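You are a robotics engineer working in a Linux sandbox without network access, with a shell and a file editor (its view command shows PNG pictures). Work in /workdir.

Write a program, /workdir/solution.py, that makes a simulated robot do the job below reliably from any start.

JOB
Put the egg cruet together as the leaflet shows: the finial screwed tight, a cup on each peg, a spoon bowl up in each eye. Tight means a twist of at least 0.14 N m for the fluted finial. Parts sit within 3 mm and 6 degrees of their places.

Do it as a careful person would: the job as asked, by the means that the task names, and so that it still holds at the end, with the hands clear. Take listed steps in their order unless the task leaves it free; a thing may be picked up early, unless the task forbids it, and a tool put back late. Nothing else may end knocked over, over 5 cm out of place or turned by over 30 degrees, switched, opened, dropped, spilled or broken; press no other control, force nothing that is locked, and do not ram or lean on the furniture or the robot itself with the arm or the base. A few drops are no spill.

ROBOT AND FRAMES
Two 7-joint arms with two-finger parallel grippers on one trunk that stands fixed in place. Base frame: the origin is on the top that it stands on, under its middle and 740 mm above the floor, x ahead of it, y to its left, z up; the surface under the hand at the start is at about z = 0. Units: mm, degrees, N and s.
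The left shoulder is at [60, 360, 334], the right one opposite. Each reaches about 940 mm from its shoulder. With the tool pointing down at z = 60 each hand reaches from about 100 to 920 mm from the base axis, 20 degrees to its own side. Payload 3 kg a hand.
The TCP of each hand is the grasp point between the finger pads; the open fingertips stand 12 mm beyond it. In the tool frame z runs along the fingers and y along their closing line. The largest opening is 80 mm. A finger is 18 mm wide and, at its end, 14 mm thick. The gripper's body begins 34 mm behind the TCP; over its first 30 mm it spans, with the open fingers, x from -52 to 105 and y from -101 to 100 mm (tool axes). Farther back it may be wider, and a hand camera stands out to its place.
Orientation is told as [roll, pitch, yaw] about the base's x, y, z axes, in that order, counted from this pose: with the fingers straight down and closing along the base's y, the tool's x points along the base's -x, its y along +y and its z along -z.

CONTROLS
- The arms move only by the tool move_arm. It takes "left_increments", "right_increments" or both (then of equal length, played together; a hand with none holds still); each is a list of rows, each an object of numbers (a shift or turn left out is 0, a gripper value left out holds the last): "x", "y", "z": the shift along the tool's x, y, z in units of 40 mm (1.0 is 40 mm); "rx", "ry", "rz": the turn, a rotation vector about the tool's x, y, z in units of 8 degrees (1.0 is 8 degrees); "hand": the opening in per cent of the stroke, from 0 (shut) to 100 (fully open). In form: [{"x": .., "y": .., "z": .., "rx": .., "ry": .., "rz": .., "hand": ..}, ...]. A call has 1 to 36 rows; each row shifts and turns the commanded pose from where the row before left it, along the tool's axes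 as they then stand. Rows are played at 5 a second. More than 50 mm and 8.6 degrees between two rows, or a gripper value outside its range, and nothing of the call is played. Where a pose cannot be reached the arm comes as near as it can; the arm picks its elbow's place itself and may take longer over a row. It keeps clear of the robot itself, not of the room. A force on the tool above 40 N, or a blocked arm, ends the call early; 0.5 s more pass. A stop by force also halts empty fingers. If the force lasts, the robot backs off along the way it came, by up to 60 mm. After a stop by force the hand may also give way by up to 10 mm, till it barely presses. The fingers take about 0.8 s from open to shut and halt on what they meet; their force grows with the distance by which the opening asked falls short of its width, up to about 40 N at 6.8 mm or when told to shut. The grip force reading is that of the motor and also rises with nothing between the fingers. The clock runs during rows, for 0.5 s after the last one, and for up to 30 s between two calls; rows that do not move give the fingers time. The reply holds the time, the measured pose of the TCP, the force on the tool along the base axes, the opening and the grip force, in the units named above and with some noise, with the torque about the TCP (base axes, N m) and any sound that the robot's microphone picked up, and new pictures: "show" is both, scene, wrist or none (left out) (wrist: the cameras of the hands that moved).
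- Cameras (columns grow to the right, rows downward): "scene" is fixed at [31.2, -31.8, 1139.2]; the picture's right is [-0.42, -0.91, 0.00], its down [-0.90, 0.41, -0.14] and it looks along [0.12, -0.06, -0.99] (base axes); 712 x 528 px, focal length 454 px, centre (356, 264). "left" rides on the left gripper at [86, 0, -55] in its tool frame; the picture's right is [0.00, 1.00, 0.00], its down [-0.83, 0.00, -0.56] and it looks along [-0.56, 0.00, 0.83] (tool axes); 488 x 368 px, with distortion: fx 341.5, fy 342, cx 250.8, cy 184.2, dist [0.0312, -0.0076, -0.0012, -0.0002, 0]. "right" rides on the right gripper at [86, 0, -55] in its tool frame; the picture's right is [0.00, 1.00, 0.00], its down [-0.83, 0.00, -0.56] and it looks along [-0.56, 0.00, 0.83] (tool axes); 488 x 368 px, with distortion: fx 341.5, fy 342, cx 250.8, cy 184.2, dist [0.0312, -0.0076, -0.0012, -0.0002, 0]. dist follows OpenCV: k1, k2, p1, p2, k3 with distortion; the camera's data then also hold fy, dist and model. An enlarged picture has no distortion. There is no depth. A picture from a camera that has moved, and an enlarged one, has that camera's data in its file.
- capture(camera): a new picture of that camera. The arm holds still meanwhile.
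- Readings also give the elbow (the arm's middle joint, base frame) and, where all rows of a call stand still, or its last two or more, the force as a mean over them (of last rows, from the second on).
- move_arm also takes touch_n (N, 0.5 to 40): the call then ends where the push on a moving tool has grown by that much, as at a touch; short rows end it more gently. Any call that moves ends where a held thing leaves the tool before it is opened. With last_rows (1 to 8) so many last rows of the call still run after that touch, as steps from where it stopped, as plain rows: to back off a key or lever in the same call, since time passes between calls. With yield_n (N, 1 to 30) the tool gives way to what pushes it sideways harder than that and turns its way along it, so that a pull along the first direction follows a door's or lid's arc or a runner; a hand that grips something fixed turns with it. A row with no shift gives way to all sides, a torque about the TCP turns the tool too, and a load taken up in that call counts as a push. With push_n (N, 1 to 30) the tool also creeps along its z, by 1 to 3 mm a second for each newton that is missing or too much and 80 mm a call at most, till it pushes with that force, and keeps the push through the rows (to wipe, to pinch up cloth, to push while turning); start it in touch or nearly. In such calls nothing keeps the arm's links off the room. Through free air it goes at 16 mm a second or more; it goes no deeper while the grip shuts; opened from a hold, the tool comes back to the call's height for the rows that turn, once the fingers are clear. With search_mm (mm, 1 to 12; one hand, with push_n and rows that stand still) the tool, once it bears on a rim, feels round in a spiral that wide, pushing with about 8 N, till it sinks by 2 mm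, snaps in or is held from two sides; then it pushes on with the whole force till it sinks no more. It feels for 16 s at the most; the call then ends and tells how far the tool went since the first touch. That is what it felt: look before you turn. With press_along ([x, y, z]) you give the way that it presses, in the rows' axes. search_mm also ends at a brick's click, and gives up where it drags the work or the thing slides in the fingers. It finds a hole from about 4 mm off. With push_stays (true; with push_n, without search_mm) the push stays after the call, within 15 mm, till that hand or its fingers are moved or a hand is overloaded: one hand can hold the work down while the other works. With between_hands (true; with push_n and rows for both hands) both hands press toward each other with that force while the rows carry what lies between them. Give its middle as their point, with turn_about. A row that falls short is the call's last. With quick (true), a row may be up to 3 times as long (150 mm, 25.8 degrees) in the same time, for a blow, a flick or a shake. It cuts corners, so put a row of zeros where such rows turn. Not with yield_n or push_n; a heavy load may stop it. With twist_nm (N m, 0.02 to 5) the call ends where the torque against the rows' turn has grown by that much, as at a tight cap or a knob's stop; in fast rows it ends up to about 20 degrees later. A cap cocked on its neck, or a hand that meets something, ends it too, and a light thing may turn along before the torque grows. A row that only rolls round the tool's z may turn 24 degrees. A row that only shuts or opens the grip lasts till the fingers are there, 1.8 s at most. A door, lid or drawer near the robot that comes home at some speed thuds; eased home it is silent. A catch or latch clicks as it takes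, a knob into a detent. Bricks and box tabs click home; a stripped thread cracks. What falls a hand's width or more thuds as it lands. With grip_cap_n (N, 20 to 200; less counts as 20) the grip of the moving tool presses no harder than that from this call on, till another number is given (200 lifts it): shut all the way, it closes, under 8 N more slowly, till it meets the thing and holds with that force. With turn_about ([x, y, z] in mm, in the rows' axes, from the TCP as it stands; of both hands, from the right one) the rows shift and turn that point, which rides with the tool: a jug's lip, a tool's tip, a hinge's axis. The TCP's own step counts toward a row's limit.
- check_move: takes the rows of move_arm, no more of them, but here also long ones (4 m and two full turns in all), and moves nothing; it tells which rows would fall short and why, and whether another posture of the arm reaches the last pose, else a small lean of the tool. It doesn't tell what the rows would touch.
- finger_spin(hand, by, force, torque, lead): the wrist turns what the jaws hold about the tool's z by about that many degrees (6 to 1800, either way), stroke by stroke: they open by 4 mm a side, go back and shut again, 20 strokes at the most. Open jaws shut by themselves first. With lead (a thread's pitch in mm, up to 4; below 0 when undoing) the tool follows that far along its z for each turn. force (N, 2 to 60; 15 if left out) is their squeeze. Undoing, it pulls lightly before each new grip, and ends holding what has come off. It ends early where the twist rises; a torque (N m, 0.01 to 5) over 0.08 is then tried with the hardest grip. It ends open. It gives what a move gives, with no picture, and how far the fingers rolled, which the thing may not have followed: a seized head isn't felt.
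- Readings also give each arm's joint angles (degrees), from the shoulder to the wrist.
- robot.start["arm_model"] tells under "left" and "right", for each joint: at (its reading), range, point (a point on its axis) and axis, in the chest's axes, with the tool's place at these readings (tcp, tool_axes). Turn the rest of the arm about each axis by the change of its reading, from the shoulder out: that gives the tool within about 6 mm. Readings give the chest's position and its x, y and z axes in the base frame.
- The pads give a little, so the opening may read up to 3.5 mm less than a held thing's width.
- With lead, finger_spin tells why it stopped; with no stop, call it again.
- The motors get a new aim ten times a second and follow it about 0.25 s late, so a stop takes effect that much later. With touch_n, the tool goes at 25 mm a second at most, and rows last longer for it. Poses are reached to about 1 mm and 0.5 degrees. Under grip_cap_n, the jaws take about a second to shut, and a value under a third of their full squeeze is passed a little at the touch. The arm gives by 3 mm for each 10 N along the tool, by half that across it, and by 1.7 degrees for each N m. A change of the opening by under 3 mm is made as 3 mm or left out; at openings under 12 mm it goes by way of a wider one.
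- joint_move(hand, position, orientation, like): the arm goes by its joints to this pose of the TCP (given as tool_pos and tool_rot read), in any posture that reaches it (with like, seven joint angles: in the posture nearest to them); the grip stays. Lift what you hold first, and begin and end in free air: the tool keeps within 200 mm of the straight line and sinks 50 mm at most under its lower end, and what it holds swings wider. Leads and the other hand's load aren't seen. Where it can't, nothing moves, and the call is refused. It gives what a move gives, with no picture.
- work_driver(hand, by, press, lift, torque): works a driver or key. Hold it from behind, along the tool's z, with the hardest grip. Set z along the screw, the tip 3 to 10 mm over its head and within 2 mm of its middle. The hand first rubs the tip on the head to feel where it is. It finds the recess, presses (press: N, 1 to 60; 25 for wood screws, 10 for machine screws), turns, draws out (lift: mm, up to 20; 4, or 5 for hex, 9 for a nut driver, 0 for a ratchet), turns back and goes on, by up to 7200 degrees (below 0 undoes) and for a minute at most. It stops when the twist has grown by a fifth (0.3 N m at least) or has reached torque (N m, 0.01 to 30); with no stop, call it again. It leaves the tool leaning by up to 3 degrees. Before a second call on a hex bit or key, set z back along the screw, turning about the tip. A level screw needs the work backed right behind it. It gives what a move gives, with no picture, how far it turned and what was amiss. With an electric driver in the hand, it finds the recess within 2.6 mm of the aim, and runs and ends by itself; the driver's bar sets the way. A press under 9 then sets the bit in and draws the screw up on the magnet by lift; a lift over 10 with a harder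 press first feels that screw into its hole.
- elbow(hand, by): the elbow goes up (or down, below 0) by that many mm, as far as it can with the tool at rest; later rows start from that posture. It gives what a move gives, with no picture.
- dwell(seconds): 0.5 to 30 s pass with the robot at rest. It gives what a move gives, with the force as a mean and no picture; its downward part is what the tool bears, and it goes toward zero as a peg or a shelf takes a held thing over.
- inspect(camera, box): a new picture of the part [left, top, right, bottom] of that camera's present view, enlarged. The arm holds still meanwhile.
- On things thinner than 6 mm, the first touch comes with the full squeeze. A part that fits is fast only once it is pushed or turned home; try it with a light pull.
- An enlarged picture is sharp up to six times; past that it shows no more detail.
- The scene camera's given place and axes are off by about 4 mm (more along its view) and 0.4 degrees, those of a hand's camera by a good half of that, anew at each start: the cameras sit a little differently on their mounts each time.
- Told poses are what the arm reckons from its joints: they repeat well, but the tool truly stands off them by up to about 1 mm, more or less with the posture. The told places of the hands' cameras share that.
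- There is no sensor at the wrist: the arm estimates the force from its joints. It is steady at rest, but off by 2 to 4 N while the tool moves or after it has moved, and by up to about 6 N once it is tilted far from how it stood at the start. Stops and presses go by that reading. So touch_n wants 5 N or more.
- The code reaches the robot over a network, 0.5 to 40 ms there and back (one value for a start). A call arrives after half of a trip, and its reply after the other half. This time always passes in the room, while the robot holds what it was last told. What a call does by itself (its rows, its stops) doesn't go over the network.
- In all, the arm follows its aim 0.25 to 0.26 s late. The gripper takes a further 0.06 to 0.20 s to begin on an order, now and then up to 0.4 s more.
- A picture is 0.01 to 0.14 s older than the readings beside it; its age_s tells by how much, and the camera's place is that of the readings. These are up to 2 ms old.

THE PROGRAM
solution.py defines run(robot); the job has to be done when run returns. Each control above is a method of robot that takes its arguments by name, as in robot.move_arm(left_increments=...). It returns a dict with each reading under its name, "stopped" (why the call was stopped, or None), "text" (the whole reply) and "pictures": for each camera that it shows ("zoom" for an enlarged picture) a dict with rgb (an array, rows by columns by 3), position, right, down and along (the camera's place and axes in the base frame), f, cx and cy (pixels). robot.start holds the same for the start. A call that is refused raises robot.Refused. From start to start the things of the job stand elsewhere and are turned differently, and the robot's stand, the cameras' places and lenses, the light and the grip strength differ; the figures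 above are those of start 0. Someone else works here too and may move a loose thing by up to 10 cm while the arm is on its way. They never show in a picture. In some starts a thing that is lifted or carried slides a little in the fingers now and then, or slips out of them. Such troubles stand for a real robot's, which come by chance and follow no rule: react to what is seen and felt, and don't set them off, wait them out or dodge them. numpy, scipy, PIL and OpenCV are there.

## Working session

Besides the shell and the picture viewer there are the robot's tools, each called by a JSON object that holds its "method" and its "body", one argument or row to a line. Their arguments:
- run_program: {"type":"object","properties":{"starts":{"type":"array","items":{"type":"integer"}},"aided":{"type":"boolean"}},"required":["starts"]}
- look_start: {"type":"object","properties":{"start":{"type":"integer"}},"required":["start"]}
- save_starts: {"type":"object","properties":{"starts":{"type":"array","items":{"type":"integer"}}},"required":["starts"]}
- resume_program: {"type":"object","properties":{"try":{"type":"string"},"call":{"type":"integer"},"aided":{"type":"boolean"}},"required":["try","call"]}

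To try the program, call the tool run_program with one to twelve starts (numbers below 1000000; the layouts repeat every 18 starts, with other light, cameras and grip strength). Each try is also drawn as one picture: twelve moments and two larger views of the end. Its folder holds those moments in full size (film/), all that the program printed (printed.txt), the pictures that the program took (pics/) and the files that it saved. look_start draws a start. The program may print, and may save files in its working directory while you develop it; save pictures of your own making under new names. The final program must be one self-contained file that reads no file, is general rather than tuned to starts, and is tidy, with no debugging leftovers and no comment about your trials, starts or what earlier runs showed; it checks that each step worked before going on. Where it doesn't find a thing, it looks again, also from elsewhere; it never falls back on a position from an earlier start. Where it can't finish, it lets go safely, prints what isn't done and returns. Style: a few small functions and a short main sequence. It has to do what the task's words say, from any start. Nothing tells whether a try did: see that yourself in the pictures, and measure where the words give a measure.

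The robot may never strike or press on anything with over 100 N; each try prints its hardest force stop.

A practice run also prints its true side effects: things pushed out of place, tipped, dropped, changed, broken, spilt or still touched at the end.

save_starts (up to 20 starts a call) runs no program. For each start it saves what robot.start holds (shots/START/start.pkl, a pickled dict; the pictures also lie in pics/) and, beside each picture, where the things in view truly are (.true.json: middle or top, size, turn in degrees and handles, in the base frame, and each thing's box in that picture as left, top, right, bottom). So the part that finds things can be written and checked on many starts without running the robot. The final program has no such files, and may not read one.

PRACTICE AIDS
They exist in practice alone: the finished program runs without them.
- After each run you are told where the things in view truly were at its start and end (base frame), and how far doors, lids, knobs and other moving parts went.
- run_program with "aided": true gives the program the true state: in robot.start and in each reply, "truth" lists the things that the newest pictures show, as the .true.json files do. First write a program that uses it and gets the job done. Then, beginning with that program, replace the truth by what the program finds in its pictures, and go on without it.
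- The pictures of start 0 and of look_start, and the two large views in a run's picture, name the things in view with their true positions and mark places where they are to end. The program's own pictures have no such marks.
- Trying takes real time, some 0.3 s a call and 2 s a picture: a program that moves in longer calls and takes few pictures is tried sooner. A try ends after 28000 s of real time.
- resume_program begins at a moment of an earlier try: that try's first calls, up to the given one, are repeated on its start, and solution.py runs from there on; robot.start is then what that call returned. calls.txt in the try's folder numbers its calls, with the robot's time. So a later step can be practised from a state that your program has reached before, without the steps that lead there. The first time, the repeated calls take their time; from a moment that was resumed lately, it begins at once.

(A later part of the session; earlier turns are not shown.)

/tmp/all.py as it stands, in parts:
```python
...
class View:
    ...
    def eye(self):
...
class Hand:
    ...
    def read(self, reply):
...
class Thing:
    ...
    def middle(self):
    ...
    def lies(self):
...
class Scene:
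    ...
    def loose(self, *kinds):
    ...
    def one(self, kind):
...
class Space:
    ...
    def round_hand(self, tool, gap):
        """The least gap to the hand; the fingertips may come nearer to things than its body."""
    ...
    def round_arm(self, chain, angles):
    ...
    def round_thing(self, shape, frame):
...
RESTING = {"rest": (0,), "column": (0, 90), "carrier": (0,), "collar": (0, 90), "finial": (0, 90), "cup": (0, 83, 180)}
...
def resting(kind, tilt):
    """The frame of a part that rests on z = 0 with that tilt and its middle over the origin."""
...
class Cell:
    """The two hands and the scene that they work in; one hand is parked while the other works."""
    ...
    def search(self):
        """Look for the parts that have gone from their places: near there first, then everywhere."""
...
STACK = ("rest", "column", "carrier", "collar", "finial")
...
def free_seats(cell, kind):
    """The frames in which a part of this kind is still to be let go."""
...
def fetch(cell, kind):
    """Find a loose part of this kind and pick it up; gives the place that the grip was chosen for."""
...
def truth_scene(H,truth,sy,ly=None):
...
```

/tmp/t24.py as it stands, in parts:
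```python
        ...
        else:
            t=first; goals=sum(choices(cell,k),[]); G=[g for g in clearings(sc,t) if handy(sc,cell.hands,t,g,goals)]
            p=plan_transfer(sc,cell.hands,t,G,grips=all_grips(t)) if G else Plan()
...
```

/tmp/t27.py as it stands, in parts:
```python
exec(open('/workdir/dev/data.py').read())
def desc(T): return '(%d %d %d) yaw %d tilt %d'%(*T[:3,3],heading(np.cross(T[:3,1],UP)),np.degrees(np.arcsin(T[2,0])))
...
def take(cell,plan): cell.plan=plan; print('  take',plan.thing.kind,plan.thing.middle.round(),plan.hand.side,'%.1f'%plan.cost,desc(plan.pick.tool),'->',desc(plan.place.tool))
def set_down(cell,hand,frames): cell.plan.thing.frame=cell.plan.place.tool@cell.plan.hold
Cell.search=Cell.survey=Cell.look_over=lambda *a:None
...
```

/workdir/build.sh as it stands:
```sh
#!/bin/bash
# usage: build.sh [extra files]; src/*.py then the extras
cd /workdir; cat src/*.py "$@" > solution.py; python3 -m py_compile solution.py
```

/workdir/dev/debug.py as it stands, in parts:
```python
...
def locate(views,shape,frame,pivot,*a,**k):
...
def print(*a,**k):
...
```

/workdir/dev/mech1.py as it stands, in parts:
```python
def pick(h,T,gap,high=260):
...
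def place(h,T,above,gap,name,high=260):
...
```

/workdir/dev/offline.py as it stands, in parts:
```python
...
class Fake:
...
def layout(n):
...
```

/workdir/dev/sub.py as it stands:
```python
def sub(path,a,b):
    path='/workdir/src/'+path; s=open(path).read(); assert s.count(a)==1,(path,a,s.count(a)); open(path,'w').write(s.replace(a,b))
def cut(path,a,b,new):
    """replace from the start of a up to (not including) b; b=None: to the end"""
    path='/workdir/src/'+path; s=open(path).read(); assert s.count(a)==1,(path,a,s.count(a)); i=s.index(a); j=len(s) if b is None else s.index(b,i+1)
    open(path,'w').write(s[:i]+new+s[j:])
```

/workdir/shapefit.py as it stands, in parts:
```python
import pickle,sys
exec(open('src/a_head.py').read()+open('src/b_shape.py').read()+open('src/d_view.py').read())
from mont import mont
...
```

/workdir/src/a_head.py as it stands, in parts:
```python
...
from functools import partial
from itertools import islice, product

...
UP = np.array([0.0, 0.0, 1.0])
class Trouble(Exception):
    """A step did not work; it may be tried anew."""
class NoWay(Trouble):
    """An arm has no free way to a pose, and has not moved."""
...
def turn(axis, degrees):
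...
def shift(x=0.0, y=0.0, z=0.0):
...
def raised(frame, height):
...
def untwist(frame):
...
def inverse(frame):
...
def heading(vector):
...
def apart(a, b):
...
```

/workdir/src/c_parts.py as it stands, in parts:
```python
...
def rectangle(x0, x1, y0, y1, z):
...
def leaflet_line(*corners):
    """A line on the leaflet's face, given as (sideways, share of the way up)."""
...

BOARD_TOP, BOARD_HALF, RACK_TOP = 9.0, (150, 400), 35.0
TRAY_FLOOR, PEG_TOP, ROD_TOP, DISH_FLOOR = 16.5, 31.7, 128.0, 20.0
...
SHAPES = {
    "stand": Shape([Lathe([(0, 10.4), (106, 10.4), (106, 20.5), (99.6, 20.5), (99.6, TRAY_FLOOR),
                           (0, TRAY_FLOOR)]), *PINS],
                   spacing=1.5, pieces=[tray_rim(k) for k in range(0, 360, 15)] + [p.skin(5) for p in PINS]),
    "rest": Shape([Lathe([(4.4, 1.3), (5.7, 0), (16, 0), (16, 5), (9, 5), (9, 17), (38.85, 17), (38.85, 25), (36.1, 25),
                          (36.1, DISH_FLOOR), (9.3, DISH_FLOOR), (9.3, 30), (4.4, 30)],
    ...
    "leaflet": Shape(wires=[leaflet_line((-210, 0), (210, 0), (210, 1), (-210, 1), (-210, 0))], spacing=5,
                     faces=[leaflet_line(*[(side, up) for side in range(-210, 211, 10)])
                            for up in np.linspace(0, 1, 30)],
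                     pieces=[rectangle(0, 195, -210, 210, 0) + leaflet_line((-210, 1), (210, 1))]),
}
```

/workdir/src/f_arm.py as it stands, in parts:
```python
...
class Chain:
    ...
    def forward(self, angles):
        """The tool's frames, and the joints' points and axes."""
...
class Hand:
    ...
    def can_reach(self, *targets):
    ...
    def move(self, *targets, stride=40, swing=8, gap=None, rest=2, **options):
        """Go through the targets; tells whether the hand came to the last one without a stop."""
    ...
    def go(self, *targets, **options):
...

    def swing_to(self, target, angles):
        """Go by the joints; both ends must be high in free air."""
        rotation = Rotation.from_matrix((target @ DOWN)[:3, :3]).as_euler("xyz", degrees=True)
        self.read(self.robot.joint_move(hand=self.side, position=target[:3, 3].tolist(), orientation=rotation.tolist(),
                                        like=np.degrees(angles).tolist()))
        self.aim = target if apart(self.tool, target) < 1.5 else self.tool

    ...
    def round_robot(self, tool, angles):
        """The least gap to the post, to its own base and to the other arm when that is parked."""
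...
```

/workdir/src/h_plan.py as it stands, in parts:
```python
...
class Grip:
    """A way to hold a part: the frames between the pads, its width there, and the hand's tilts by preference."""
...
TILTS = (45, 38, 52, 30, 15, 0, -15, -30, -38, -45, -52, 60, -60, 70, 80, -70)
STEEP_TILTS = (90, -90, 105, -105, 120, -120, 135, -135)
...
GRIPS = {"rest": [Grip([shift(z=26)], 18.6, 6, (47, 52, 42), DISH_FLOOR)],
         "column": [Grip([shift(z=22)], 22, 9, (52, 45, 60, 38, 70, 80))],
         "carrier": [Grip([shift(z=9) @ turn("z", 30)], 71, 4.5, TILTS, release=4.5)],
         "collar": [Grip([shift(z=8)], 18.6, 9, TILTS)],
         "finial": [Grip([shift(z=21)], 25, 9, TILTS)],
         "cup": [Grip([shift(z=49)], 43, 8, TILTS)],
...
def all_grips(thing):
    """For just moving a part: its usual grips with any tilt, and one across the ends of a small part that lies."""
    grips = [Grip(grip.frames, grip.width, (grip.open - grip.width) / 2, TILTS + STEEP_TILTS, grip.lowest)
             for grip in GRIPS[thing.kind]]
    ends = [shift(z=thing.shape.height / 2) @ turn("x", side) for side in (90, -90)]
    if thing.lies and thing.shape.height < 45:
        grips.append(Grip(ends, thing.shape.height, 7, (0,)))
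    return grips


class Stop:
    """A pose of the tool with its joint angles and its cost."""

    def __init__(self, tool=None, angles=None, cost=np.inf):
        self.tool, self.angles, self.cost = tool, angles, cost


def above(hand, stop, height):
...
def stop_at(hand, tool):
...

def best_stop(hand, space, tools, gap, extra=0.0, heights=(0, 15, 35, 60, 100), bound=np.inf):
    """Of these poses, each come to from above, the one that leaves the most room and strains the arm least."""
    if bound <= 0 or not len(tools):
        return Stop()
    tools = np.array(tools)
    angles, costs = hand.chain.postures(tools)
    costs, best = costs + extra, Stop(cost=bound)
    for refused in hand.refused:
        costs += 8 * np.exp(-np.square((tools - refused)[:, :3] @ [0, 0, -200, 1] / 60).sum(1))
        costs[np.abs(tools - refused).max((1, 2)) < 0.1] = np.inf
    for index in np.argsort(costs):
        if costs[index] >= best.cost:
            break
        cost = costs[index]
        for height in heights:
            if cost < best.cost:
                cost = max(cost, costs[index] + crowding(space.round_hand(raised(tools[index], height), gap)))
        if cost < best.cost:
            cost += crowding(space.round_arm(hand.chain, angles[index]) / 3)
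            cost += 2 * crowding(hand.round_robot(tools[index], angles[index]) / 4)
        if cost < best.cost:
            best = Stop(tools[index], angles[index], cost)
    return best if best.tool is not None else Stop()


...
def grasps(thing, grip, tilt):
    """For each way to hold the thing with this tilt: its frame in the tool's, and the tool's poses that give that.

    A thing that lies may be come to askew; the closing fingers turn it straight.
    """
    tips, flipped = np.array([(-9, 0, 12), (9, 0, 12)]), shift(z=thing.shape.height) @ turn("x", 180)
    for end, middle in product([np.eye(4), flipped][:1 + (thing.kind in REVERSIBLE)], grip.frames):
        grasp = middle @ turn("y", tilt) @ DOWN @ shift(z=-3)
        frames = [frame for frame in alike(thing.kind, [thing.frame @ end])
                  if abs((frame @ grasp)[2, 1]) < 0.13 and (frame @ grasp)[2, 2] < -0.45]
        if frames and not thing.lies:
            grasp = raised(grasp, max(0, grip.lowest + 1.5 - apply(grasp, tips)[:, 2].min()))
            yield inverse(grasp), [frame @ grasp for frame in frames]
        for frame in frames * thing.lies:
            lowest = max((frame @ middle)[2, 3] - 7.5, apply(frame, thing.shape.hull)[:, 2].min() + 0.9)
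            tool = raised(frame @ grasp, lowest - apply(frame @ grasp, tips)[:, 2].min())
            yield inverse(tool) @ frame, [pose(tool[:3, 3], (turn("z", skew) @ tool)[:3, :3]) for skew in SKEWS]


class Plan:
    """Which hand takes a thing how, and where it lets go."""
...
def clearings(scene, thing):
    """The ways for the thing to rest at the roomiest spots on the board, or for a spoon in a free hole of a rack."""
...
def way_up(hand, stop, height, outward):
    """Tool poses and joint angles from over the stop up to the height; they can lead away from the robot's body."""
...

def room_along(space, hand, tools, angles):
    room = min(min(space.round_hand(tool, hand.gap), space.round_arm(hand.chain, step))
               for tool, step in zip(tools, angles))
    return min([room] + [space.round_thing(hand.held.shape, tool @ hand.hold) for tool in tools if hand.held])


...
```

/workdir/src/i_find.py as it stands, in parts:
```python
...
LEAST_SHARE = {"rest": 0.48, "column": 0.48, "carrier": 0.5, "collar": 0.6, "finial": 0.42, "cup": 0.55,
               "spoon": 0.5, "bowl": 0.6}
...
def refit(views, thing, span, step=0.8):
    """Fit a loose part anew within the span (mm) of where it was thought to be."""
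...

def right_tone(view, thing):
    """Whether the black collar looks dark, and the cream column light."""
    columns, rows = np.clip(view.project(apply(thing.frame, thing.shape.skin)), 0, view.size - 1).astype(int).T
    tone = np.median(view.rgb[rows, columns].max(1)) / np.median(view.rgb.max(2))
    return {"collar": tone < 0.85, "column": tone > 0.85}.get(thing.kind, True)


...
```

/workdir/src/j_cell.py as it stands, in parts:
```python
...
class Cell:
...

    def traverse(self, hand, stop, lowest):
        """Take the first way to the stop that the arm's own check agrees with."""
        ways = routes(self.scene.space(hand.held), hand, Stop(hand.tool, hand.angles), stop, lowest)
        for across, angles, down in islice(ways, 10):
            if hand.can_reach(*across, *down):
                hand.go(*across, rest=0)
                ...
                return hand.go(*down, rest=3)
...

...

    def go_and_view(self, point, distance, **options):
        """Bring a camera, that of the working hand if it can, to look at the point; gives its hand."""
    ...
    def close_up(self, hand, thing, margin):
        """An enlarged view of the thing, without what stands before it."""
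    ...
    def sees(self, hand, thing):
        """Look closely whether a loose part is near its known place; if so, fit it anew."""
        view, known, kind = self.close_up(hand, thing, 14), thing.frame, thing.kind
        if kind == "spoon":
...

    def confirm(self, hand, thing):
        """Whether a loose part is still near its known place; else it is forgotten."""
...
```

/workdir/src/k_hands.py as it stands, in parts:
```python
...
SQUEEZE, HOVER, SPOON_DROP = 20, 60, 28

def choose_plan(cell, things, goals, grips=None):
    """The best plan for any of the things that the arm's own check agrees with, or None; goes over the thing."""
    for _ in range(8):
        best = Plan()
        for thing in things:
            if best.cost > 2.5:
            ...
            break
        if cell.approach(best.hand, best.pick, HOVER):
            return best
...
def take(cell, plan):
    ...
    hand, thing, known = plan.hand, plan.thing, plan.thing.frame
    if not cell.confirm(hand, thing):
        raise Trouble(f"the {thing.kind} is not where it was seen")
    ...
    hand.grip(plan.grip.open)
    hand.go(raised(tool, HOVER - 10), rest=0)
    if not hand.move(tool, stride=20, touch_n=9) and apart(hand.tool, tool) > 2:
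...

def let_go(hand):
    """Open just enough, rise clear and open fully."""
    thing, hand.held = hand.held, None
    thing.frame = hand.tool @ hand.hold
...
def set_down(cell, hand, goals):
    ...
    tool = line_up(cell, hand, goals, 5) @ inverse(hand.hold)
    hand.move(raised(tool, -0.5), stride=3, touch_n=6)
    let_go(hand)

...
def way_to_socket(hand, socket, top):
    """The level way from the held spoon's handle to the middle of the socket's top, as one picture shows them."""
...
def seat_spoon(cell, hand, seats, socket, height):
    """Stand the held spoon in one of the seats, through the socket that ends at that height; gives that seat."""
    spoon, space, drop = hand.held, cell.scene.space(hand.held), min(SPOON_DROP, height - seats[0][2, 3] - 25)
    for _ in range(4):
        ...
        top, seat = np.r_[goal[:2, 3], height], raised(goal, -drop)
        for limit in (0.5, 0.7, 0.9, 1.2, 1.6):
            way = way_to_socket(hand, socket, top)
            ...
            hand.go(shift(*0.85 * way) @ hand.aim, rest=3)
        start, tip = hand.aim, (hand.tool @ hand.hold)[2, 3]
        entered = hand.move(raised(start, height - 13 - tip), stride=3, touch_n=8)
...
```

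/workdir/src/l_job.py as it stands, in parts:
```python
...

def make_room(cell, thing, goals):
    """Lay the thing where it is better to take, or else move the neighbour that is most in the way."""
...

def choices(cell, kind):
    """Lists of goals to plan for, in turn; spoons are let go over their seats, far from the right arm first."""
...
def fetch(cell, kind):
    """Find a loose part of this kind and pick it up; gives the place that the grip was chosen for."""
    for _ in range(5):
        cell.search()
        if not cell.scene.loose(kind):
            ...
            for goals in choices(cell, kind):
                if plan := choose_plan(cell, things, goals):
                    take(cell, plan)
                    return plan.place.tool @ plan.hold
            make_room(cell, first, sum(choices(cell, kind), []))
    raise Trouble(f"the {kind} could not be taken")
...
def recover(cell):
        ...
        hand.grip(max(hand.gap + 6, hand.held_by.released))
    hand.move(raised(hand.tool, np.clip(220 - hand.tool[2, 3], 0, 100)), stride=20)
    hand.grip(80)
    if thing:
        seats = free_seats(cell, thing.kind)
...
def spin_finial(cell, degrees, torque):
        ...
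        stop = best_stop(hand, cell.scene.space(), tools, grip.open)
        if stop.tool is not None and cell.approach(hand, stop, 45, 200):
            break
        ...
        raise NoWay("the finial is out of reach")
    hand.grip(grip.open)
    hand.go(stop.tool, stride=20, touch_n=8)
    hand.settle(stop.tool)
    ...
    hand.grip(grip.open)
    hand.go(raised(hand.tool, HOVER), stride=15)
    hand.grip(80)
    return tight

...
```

```bash
cd /workdir && cat > /tmp/e1.py <<'EOF'
import sys; sys.path.insert(0,'/workdir/dev')
from sub import *
sub('c_parts.py','''BOARD_TOP, BOARD_HALF''','''def leaflet_faces():
    """Points on the front and on both ends of the wedge that bears the leaflet."""
    ups = np.linspace(0, 1, 30)
    front = [leaflet_line(*[(side, up) for side in range(-210, 211, 10)]) for up in ups]
    return front + [np.linspace((135 * up, side, 265 * up), (195 - 60 * up, side, 265 * up), int(21 - 20 * up))
                    for up in ups for side in (-210, 210)]


BOARD_TOP, BOARD_HALF''')
cut('c_parts.py','''                     faces=[leaflet_line''','''                     pieces=[rectangle(0, 195''','''                     faces=leaflet_faces(),
''')
sub('h_plan.py','heights=(0, 15, 35, 60, 100)','heights=(0, 15, 35, 60, 100, 150)')
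cut('h_plan.py','''    """For just moving a part''','''class Stop''','''    """For just moving a part: its usual grips with any tilt, and one across the ends of a part that lies."""
    grips = [Grip(grip.frames, grip.width, (grip.open - grip.width) / 2, TILTS + STEEP_TILTS, grip.lowest)
             for grip in GRIPS[thing.kind]]
    if thing.lies and thing.shape.height < 60:
        to_rim = shift(z=12.5 * (thing.kind == "cup"))
        ends = [shift(z=thing.shape.height / 2) @ turn("x", side) @ to_rim for side in (90, -90)]
        grips.append(Grip(ends, thing.shape.height, 7, (0, 20, -20)))
    return grips


''')
sub('h_plan.py','[2, 1]) < 0.13','[2, 1]) < 0.15')
cut('h_plan.py','def room_along',None,'''def room_along(space, hand, tools, angles, gap):
    room = min(min(space.round_hand(tool, gap), space.round_arm(hand.chain, step)) for tool, step in zip(tools, angles))
    return min([room] + [space.round_thing(hand.held.shape, tool @ hand.hold) for tool in tools if hand.held])


def routes(space, hand, end, lowest, gap):
    """Ways up, across by the joints, and down to the end with that opening; the roomy and low ones come first."""
    start = Stop(hand.tool, hand.angles)
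    tight, near_body = [], min(start.tool[0, 3], end.tool[0, 3]) < 270
    for height, outward in product(np.arange(lowest, 450, 30), (0, 1) if near_body else (0,)):
        (up, up_angles), (down, down_angles) = (way_up(hand, stop, height, outward) for stop in (start, end))
        ends = np.clip([up_angles[-1], down_angles[-1]], hand.chain.low + 0.12, hand.chain.high - 0.12)
        angles = np.linspace(*ends, 3 + int(np.abs(ends[1] - ends[0]) @ [8, 8, 4, 8, 3, 3, 2]))
        across = hand.chain.forward(angles)[0]
        room = min(room_along(space, hand, [*up[1:-1], *across], [*up_angles[1:-1], *angles], hand.gap),
                   room_along(space, hand, down[1:], down_angles[1:], gap),
                   *(hand.round_robot(*step) for step in zip(across[1:-1], angles[1:-1])))
        way = [*up[:-1], *across], angles[-1], [*down[-2::-1], end.tool]
        if room >= 18:
            yield way
        elif room >= 5:
            tight.append((room, way))
    yield from (way for _, way in sorted(tight, key=lambda entry: -entry[0]))
''')
cut('j_cell.py','    def traverse','    def go_and_view','''    def traverse(self, hand, stop, lowest, gap=80):
        """Take the first way to the stop that the arm's own check agrees with; empty fingers arrive with that gap."""
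        gap = hand.gap if hand.held else gap
        for across, angles, down in islice(routes(self.scene.space(hand.held), hand, stop, lowest, gap), 10):
            if hand.can_reach(*across, *down):
                hand.go(*across, rest=0)
                if not hand.held and np.abs(hand.angles - angles).max() > 0.35:
                    with suppress(self.robot.Refused):
                        hand.swing_to(across[-1], angles)
                if not hand.held:
                    hand.open(gap)
                return hand.go(*down, rest=3)
        raise NoWay(f"no free way for the {hand.side} hand")

    def park(self, hand):
        if apart(hand.tool, hand.parking) > 20:
            self.traverse(hand, stop_at(hand, hand.parking), 380)

    def travel(self, hand, stop, lowest=240, gap=80):
        self.park(self.hands[hand is self.hands[0]])
        self.active = hand
        self.traverse(hand, stop, lowest, gap)

    def approach(self, hand, stop, height, lowest=240, gap=80):
        """Go to that height over the stop; tells whether the arm got there and could go on down."""
        hand.refused.append(stop.tool)
        with suppress(NoWay):
            self.travel(hand, above(hand, stop, height), lowest, gap)
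            if not height or hand.can_reach(stop.tool):
                hand.refused.pop()
                return True
        return False

    def open_up(self, hand):
        """Open the empty fingers as far as there is room, for a free view."""
        space = self.scene.space()
        free = list(takewhile(lambda gap: space.round_hand(hand.tool, gap) > 12, np.linspace(hand.gap, 80, 9)))
        hand.open(max(free, default=hand.gap))

''')
sub('a_head.py','import islice, product','import islice, product, takewhile')
sub('f_arm.py','''    def swing_to''','''    def open(self, gap):
        if abs(gap - self.gap) > 1:
            self.grip(gap)

    def swing_to''')
cut('j_cell.py','''        view, known, kind = self.close_up''','''    def confirm''','''        view = self.close_up(hand, thing, 14)
        kind, fit = ("bowl", refit_in_rack(view, thing)) if thing.kind == "spoon" else (thing.kind, refit([view], thing, 8))
        if seen := bool(fit.share > LEAST_SHARE[kind] - 0.07):
            thing.frame = fit.frame
        return seen

''')
sub('i_find.py','''def right_tone''','''def refit_in_rack(view, spoon):
    """Fit the bowl of a spoon that stands in a rack; where it is not seen as expected, it may have turned."""
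    def fit(yaw, slack):
        frame = spoon.frame @ turn("z", yaw)
        return locate([view], SHAPES["bowl"], frame, frame @ shift(z=RACK_TOP / 2), (1, 1, 0, 3, 3, 0),
                      (1, 1, 0.2, 3, 3, slack))

    best = fit(0, 2)
    if best.share < 0.68:
        turned = max((fit(yaw, 10) for yaw in range(0, 360, 20)), key=lambda other: other.evidence)
        best = turned if turned.share > max(best.share + 0.08, 0.65) else best
    return best


def right_tone''')
sub('k_hands.py','cell.approach(best.hand, best.pick, HOVER)','cell.approach(best.hand, best.pick, HOVER, gap=best.grip.open)')
cut('k_hands.py','''    if not cell.confirm(hand, thing):''','''    hand.go(raised(tool, HOVER - 10)''','''    cell.open_up(hand)
    if not cell.confirm(hand, thing):
        raise Trouble(f"the {thing.kind} is not where it was seen")
    tool = thing.frame @ inverse(known) @ plan.pick.tool
    if np.linalg.norm(untwist(inverse(tool) @ plan.pick.tool)[3:]) > 20:
        raise Trouble(f"the {thing.kind} has turned")
    if cell.scene.space().round_hand(tool, plan.grip.open) < 0.5:
        raise Trouble(f"there is no room for the fingers at the {thing.kind}")
    hand.open(plan.grip.open)
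''')
cut('k_hands.py','def let_go','def set_down','''def let_go(cell, hand, frame=None):
    """Open just enough and rise clear; the thing is then where it was held, or in that frame."""
    thing, hand.held = hand.held, None
    thing.frame = hand.tool @ hand.hold if frame is None else frame
    hand.grip(hand.held_by.released)
    hand.go(raised(hand.tool, HOVER), stride=15)
    cell.open_up(hand)


''')
sub('k_hands.py','''touch_n=6)
    let_go(hand)''','''touch_n=6)
    let_go(cell, hand)''')
sub('k_hands.py','''            let_go(hand)
            return goal''','''            let_go(cell, hand)
            return goal''')
sub('k_hands.py','''            let_go(hand)
            spoon.frame = seat
''','''            let_go(cell, hand, seat)
''')
sub('k_hands.py','''    spoon, space, drop = hand.held, cell.scene.space(hand.held), min''','''    space, drop = cell.scene.space(hand.held), min''')
cut('k_hands.py','''        for limit in (0.5''','''        start, tip''','''        for limit in (0.5, 0.6, 0.7, 0.9, 1.2, 1.6):
            way = way_to_socket(hand, socket, top)
            if np.linalg.norm(way) < limit:
                break
            better = shift(*0.8 * way) @ hand.aim
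            hand.go(raised(better, 8), better, stride=4, rest=3)
''')
sub('l_job.py','''    hand.move(raised(hand.tool, np.clip(220 - hand.tool[2, 3], 0, 100)), stride=20)
    hand.grip(80)
''','''    hand.move(raised(hand.tool, np.clip(220 - hand.tool[2, 3], 0, 100)), stride=20)
    cell.open_up(hand)
''')
sub('l_job.py','''cell.approach(hand, stop, 45, 200):''','''cell.approach(hand, stop, 45, 200, grip.open):''')
sub('l_job.py','''    hand.grip(grip.open)
    hand.go(stop.tool, stride=20, touch_n=8)''','''    hand.go(stop.tool, stride=20, touch_n=8)''')
sub('l_job.py','''    hand.go(raised(hand.tool, HOVER), stride=15)
    hand.grip(80)
''','''    hand.go(raised(hand.tool, HOVER), stride=15)
''')
EOF
python3 /tmp/e1.py && ./build.sh dev/debug.py && cat dev/offline.py | head -60; cat /tmp/t27.py
```

```text
import glob,json,pickle,time,sys
src=''.join(open(f).read() for f in sorted(glob.glob('/workdir/src/*.py')))+open('/workdir/dev/common.py').read()+open('/workdir/dev/truthscene.py').read()
open('/tmp/all.py','w').write(src); exec(compile(src,'/tmp/all.py','exec'))
np.set_printoptions(suppress=True,linewidth=200)
class Fake:
    def __init__(s,n): s.start=pickle.load(open(f'/workdir/shots/{n}/start.pkl','rb'))
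def layout(n):
    seen={}
    for f in sorted(glob.glob(f'/workdir/shots/{n}/pics/*.true.json')):
        for t in json.load(open(f))['things']: seen[(t['name'],tuple(t['centre']))]=t
    sy=round((max(c[1] for (k,c) in seen if k=='egg spoon')+245)/20)*20
    return list(seen.values()),sy
exec(open('/workdir/dev/data.py').read())
def desc(T): return '(%d %d %d) yaw %d tilt %d'%(*T[:3,3],heading(np.cross(T[:3,1],UP)),np.degrees(np.arcsin(T[2,0])))
Cell.approach=lambda *a:True
def take(cell,plan): cell.plan=plan; print('  take',plan.thing.kind,plan.thing.middle.round(),plan.hand.side,'%.1f'%plan.cost,desc(plan.pick.tool),'->',desc(plan.place.tool))
def set_down(cell,hand,frames): cell.plan.thing.frame=cell.plan.place.tool@cell.plan.hold
Cell.search=Cell.survey=Cell.look_over=lambda *a:None
for n,extra in ((7,None),(0,None),(1,(89,146)),(3,None)):
    cell=Cell(Fake(n)); truth,sy=layout(n); sc=cell.scene=truth_scene(None,truth,sy); t0=time.time()
    for k in STACK[:3]:
        t=sc.one(k); t.frame=t.seat=free_seats(cell,k)[0]
    if extra: sc.things.append(Thing('collar',shift(*extra,0)))
    print(n,[(t.kind,t.middle[:2].round().tolist()) for t in sc.loose(*RESTING) if t.middle[0]<260])
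    try: fetch(cell,'collar')
    except Trouble as e: print(e)
    print('  %.0fs'%(time.time()-t0))
```

```bash
cd /workdir && sed -i 's/if handy(sc,cell.hands,t,g,goals)\]/if cost_if(sc,cell.hands,t,goals,t,g,4)<4]/' /tmp/t24.py && (python3 /tmp/t24.py 5 8 > /tmp/a.txt 2>&1 & python3 /tmp/t24.py 7 0 > /tmp/b.txt 2>&1; wait; cat /tmp/a.txt /tmp/b.txt)
```

```text
5 res:l3.3 col:r2.2 car:r0.6 collar:unseen finial@[ 497. -115.   22.]:MOVE 0.7 w40 (495 -116 29) yaw -142 tilt 39 cup:r0.3 cup:l0.2 cup:l0.1 cup:l0.2 cup:r0.5 cup:l0.5 spo:l0.5 spo:l0.9 spo:r0.9 spo:r1.7 spo:l0.5 spo:r1.8
8 res:l3.3 col:l2.3 car:l1.0 col:r2.0 finial:unseen cup:r0.4 cup:l0.1 cup:l0.1 cup:r0.9 cup:r0.5 cup:r24.3 spo:l0.5 spo:l0.9 spo:r0.9 spo:r1.7 spo:l0.5 spo:r1.8
7 res:l3.3 col:l1.1 car:r0.8 collar@[119.  -1.   7.]:MOVE None finial:unseen cup:r0.7 cup:r0.2 cup:l0.2 cup:l0.2 cup:r0.3 cup:l2.1 spo:r2.8 spo:r2.9 spo:r1.3 spo:r2.1 spo:r1.8 spo:r1.5
0 res:l3.3 col:l1.1 car:r1.2 collar@[ 97. 234.   7.]:MOVE None finial:unseen cup:l0.2 cup:r0.0 cup:r0.2 cup:l0.2 cup:r0.4 cup:l3.9 spo:r2.8 spo:r2.8 spo:r1.3 spo:r2.1 spo:r1.8 spo:r1.4
```

```bash
cd /workdir && cat dev/truthscene.py; grep -h "identify.*cup" runs/031_start41/log.txt | head -8; grep -h "identify.*cup" runs/031_start43/log.txt | head -8; grep -h "leaflet" runs/031_start4[13]/log.txt | tail -5; ls runs/031_start41 | grep -v "^o[0-9]" | head -20
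```

```text
KINDS={'spoon rest':'rest','cream column':'column','spoon carrier':'carrier','black collar':'collar','fluted finial':'finial','plated egg cup':'cup','egg spoon':'spoon'}
def truth_scene(H,truth,sy,ly=None):
    sc=Scene()
    sc.things+=[Thing('board',shift(355,sy,9)),Thing('stand',shift(355,sy,9)),Thing('leaflet',shift(531,sy if ly is None else ly,0))]
    sc.things+=[Thing('spoon',shift(355,sy,9)@h) for h in RACK_HOLES]
    for t in truth:
        k=KINDS.get(t['name'])
        if k and k!='spoon':
            c=np.array(t['centre']); hh=SHAPES[k].height
            if t['tilt']<10: F=shift(c[0],c[1],t['foot_top_z'][0])@turn('z',t['yaw']+90)
            else: F=shift(*c)@turn('z',t['yaw']+t.get('off',-90))@turn('y',t['tilt'])@shift(z=-hh/2)
            sc.things.append(Thing(k,F))
    return sc
[67 134s] identify [299. 187.] -> ('cup', [285.1, 185.3, 36.0], 0) cpu 2
[74 148s] identify [271. 365.] -> ('cup', [269.8, 359.0, 36.0], 0) cpu 2
[75 148s] identify [388. 287.] -> ('cup', [400.6, 278.2, 36.0], 0) cpu 2
[76 148s] identify [341. 292.] -> ('cup', [334.6, 290.6, 36.0], 0) cpu 2
[77 148s] identify [390. 361.] -> ('cup', [402.8, 353.3, 36.0], 0) cpu 2
[93 173s] identify [526. 216.] -> ('cup', [550.1, 220.8, 19.4], 82) cpu 2
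[76 151s] identify [209.  -9.] -> ('cup', [215.0, 11.8, 36.0], 0) cpu 2
[79 151s] identify [108.  72.] -> ('cup', [138.7, 72.8, 27.0], 0) cpu 2
[88 170s] identify [321. 247.] -> ('cup', [319.6, 240.3, 36.0], 0) cpu 2
[94 180s] identify [530. 171.] -> ('cup', [550.1, 172.8, 19.4], 82) cpu 2
[95 180s] identify [478. 294.] -> ('cup', [488.9, 315.1, 19.4], 84) cpu 2
[97 180s] identify [398. 166.] -> ('cup', [399.0, 154.7, 36.0], 0) cpu 2
[44 88s]   find_leaflet leaflet d [-40.5   0.4   0.   -0.    0.1  -0.2] share 0.74 shown 0.48 ev 229 (534.7 -18.9 0.0) ln 0.1
[49 99s]   find_leaflet leaflet d [-40.7  -0.9   0.   -0.    0.3  -0.3] share 0.66 shown 0.48 ev 372 (534.5 -20.2 0.0) ln 0.3
[46 96s]   find_leaflet leaflet d [-40.    0.8  -0.   -0.    0.1  -0.1] share 0.70 shown 0.48 ev 203 (535.2 -119.6 -0.0) ln 0.1
[51 107s]   find_leaflet leaflet d [-40.1  -1.    0.   -0.    0.3  -0.1] share 0.71 shown 0.48 ev 419 (535.1 -121.5 0.0) ln 0.3
calls.txt
film
film.png
log.txt
pics
printed.txt
solution.py
```

```bash
cd /workdir && cat > /tmp/t30.py <<'EOF'
exec(open('/workdir/dev/data.py').read())
def desc(T): return '(%d %d %d) yaw %d tilt %d'%(*T[:3,3],heading(np.cross(T[:3,1],UP)),np.degrees(np.arcsin(T[2,0])))
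Cell.approach=lambda *a,**k:True
def take(cell,plan): cell.plan=plan; print('  take',plan.thing.kind,plan.thing.middle.round(),plan.hand.side,'%.1f'%plan.cost,'w',plan.grip.width,desc(plan.pick.tool),'->',desc(plan.place.tool))
def set_down(cell,hand,frames): cell.plan.thing.frame=cell.plan.place.tool@cell.plan.hold
Cell.search=Cell.survey=Cell.look_over=lambda *a:None
n,pos=[(5,(550.1,220.8)),(7,(550.1,172.8))][int(sys.argv[1])]
for yaw in map(int,sys.argv[2:]):
    cell=Cell(Fake(n)); truth,sy=layout(n); sc=cell.scene=truth_scene(None,truth,sy); t0=time.time()
    sc.one('leaflet').frame=shift(535,sy,0)
    sc.things=[t for t in sc.things if t.kind not in RESTING]
    for k in STACK:
        t=Thing(k,np.eye(4)); sc.things.append(t); t.frame=t.seat=free_seats(cell,k)[0]
    sc.things.append(Thing('cup',shift(*pos,0)@turn('z',yaw)@resting('cup',83)))
    print(n,yaw)
    try: fetch(cell,'cup')
    except Trouble as e: print(e)
    print('  %.0fs'%(time.time()-t0),flush=True)
EOF
python3 /tmp/t30.py 0 0 30 -30 90 180 > /tmp/a.txt 2>&1 & python3 /tmp/t30.py 1 0 30 -30 90 180 > /tmp/b.txt 2>&1; wait; cat /tmp/a.txt /tmp/b.txt
```

```text
5 0
  take cup [550. 221.  19.] left 0.5 w 54.0 (548 221 38) yaw 90 tilt 19 -> (421 318 46) yaw -30 tilt 34
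  take cup [415. 320.  28.] right 0.2 w 43 (403 300 38) yaw 59 tilt -23 -> (358 60 76) yaw 59 tilt 59
  11s
5 30
  take cup [550. 221.  19.] right 0.1 w 54.0 (547 220 38) yaw 120 tilt 19 -> (413 311 45) yaw 90 tilt -9
  take cup [415. 320.  28.] left 0.1 w 43 (438 320 38) yaw 180 tilt -23 -> (359 -99 76) yaw -45 tilt 59
  10s
5 -30
  take cup [550. 221.  19.] left 0.8 w 54.0 (556 233 29) yaw 59 tilt 54 -> (422 317 44) yaw -30 tilt 24
  take cup [415. 320.  28.] right 0.2 w 43 (403 300 38) yaw 59 tilt -23 -> (358 60 76) yaw 59 tilt 59
  11s
5 90
  take cup [550. 221.  19.] left 0.3 w 43 (550 243 29) yaw -90 tilt -23 -> (359 -99 76) yaw -45 tilt 59
  0s
5 180
  take cup [550. 221.  19.] right 0.1 w 43 (527 220 29) yaw 0 tilt -23 -> (358 60 76) yaw 59 tilt 59
  0s
7 0
  take cup [550. 173.  19.] right 12.1 w 43 (572 172 27) yaw 160 tilt -3 -> (357 -40 75) yaw 59 tilt 79
  1s
7 30
  take cup [550. 173.  19.] left 1.1 w 43 (570 184 29) yaw -150 tilt -31 -> (361 -41 76) yaw 29 tilt 52
  1s
7 -30
  take cup [550. 173.  19.] right 3.6 w 43 (569 161 27) yaw 150 tilt -3 -> (357 -40 75) yaw 59 tilt 79
  1s
7 90
  take cup [550. 173.  19.] left 0.6 w 43 (550 195 28) yaw -90 tilt -13 -> (360 -41 75) yaw 29 tilt 70
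  1s
7 180
  take cup [550. 173.  19.] right 0.1 w 43 (527 172 29) yaw 0 tilt -23 -> (359 -40 76) yaw 44 tilt 59
  0s
```

```bash
cd /workdir && cat > /tmp/e2.py <<'EOF'
import sys; sys.path.insert(0,'/workdir/dev')
from sub import *
sub('h_plan.py','7, (0, 20, -20)))','7, (0,)))')
sub('k_hands.py','''def choose_plan(cell, things, goals, grips=None):''','''def choose_plan(cell, things, goals, bound, grips=None):''')
sub('k_hands.py','''        best = Plan()
''','''        best = Plan(cost=bound)
''')
cut('l_job.py','def make_room','def choices','''def make_room(cell, thing, goals, bound):
    """Lay the thing where it is better to take, or else move the neighbour that is most in the way."""
    scene, cost = cell.scene, partial(cost_if, cell.scene, cell.hands, thing, goals)
    moves = [(thing, [frame for frame in clearings(scene, thing) if cost(thing, frame, 4) < 4])]
    without = {other: cost(other, shift(z=-500)) for other in scene.loose(*RESTING)
               if 0 < apart(other.frame, thing.frame) < 170}
    neighbours = sorted(without, key=lambda other: (without[other], apart(other.frame, thing.frame)))
    for mover, frames in moves + [(other, clearings(scene, other)) for other in neighbours if without[other] <= bound]:
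        if plan := frames and choose_plan(cell, [mover], frames, bound, all_grips(mover)):
            take(cell, plan)
            return set_down(cell, plan.hand, frames)


''')
sub('l_job.py','''    for _ in range(5):
        cell.search()''','''    for bound in (7, 7, *[np.inf] * 4):
        cell.search()''')
sub('l_job.py','choose_plan(cell, things, goals):','choose_plan(cell, things, goals, bound):')
sub('l_job.py','sum(choices(cell, kind), []))','sum(choices(cell, kind), []), bound)')
EOF
python3 /tmp/e2.py && ./build.sh dev/debug.py && (python3 /tmp/t30.py 1 0 > /tmp/a.txt 2>&1 & sed -i 's/lambda \*a:True/lambda *a,**k:True/' /tmp/t27.py; python3 /tmp/t27.py > /tmp/b.txt 2>&1; wait; cat /tmp/a.txt /tmp/b.txt)
```

```text
7 0
  take cup [550. 173.  19.] right 0.0 w 54.0 (548 172 36) yaw 90 tilt 0 -> (415 221 45) yaw -30 tilt 0
  take cup [415. 220.  28.] right 0.3 w 43 (403 200 37) yaw 59 tilt -13 -> (359 -40 75) yaw 44 tilt 70
  13s
7 [('collar', [119.0, -1.0]), ('cup', [137.0, 74.0]), ('cup', [214.0, 13.0])]
  take cup [214.  13.  36.] right 0.1 (215 14 60) yaw 59 tilt 45 -> (457 -460 60) yaw -15 tilt 45
  take collar [119.  -1.   7.] left 5.2 (120 -2 16) yaw -61 tilt 45 -> (356 -121 127) yaw -59 tilt 45
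  36s
0 [('collar', [97.0, 234.0]), ('cup', [130.0, 158.0])]
  take cup [130. 158.  27.] left 1.4 (132 157 50) yaw -23 tilt 51 -> (256 97 59) yaw -59 tilt 52
  take collar [ 97. 234.   7.] left 7.2 (98 232 15) yaw -57 tilt 52 -> (356 -122 127) yaw -59 tilt 52
  103s
1 [('cup', [107.0, 75.0]), ('collar', [89.0, 146.0])]
  take cup [107.  75.  27.] right 0.4 (109 75 51) yaw 4 tilt 45 -> (457 -460 60) yaw -15 tilt 45
  take collar [ 89. 146.   7.] left 3.2 (91 146 16) yaw 0 tilt 45 -> (356 -121 127) yaw -59 tilt 45
  37s
3 [('collar', [186.0, 244.0]), ('cup', [174.0, 2.0]), ('cup', [130.0, 94.0])]
  take collar [186. 244.   9.] right 10.6 (188 244 16) yaw 5 tilt 38 -> (362 -120 121) yaw 180 tilt -52
  68s
```

```bash
cd /workdir && ./build.sh dev/debug.py && grep -c "def make_room(cell, thing, goals, bound)" solution.py
```

```text
1
```

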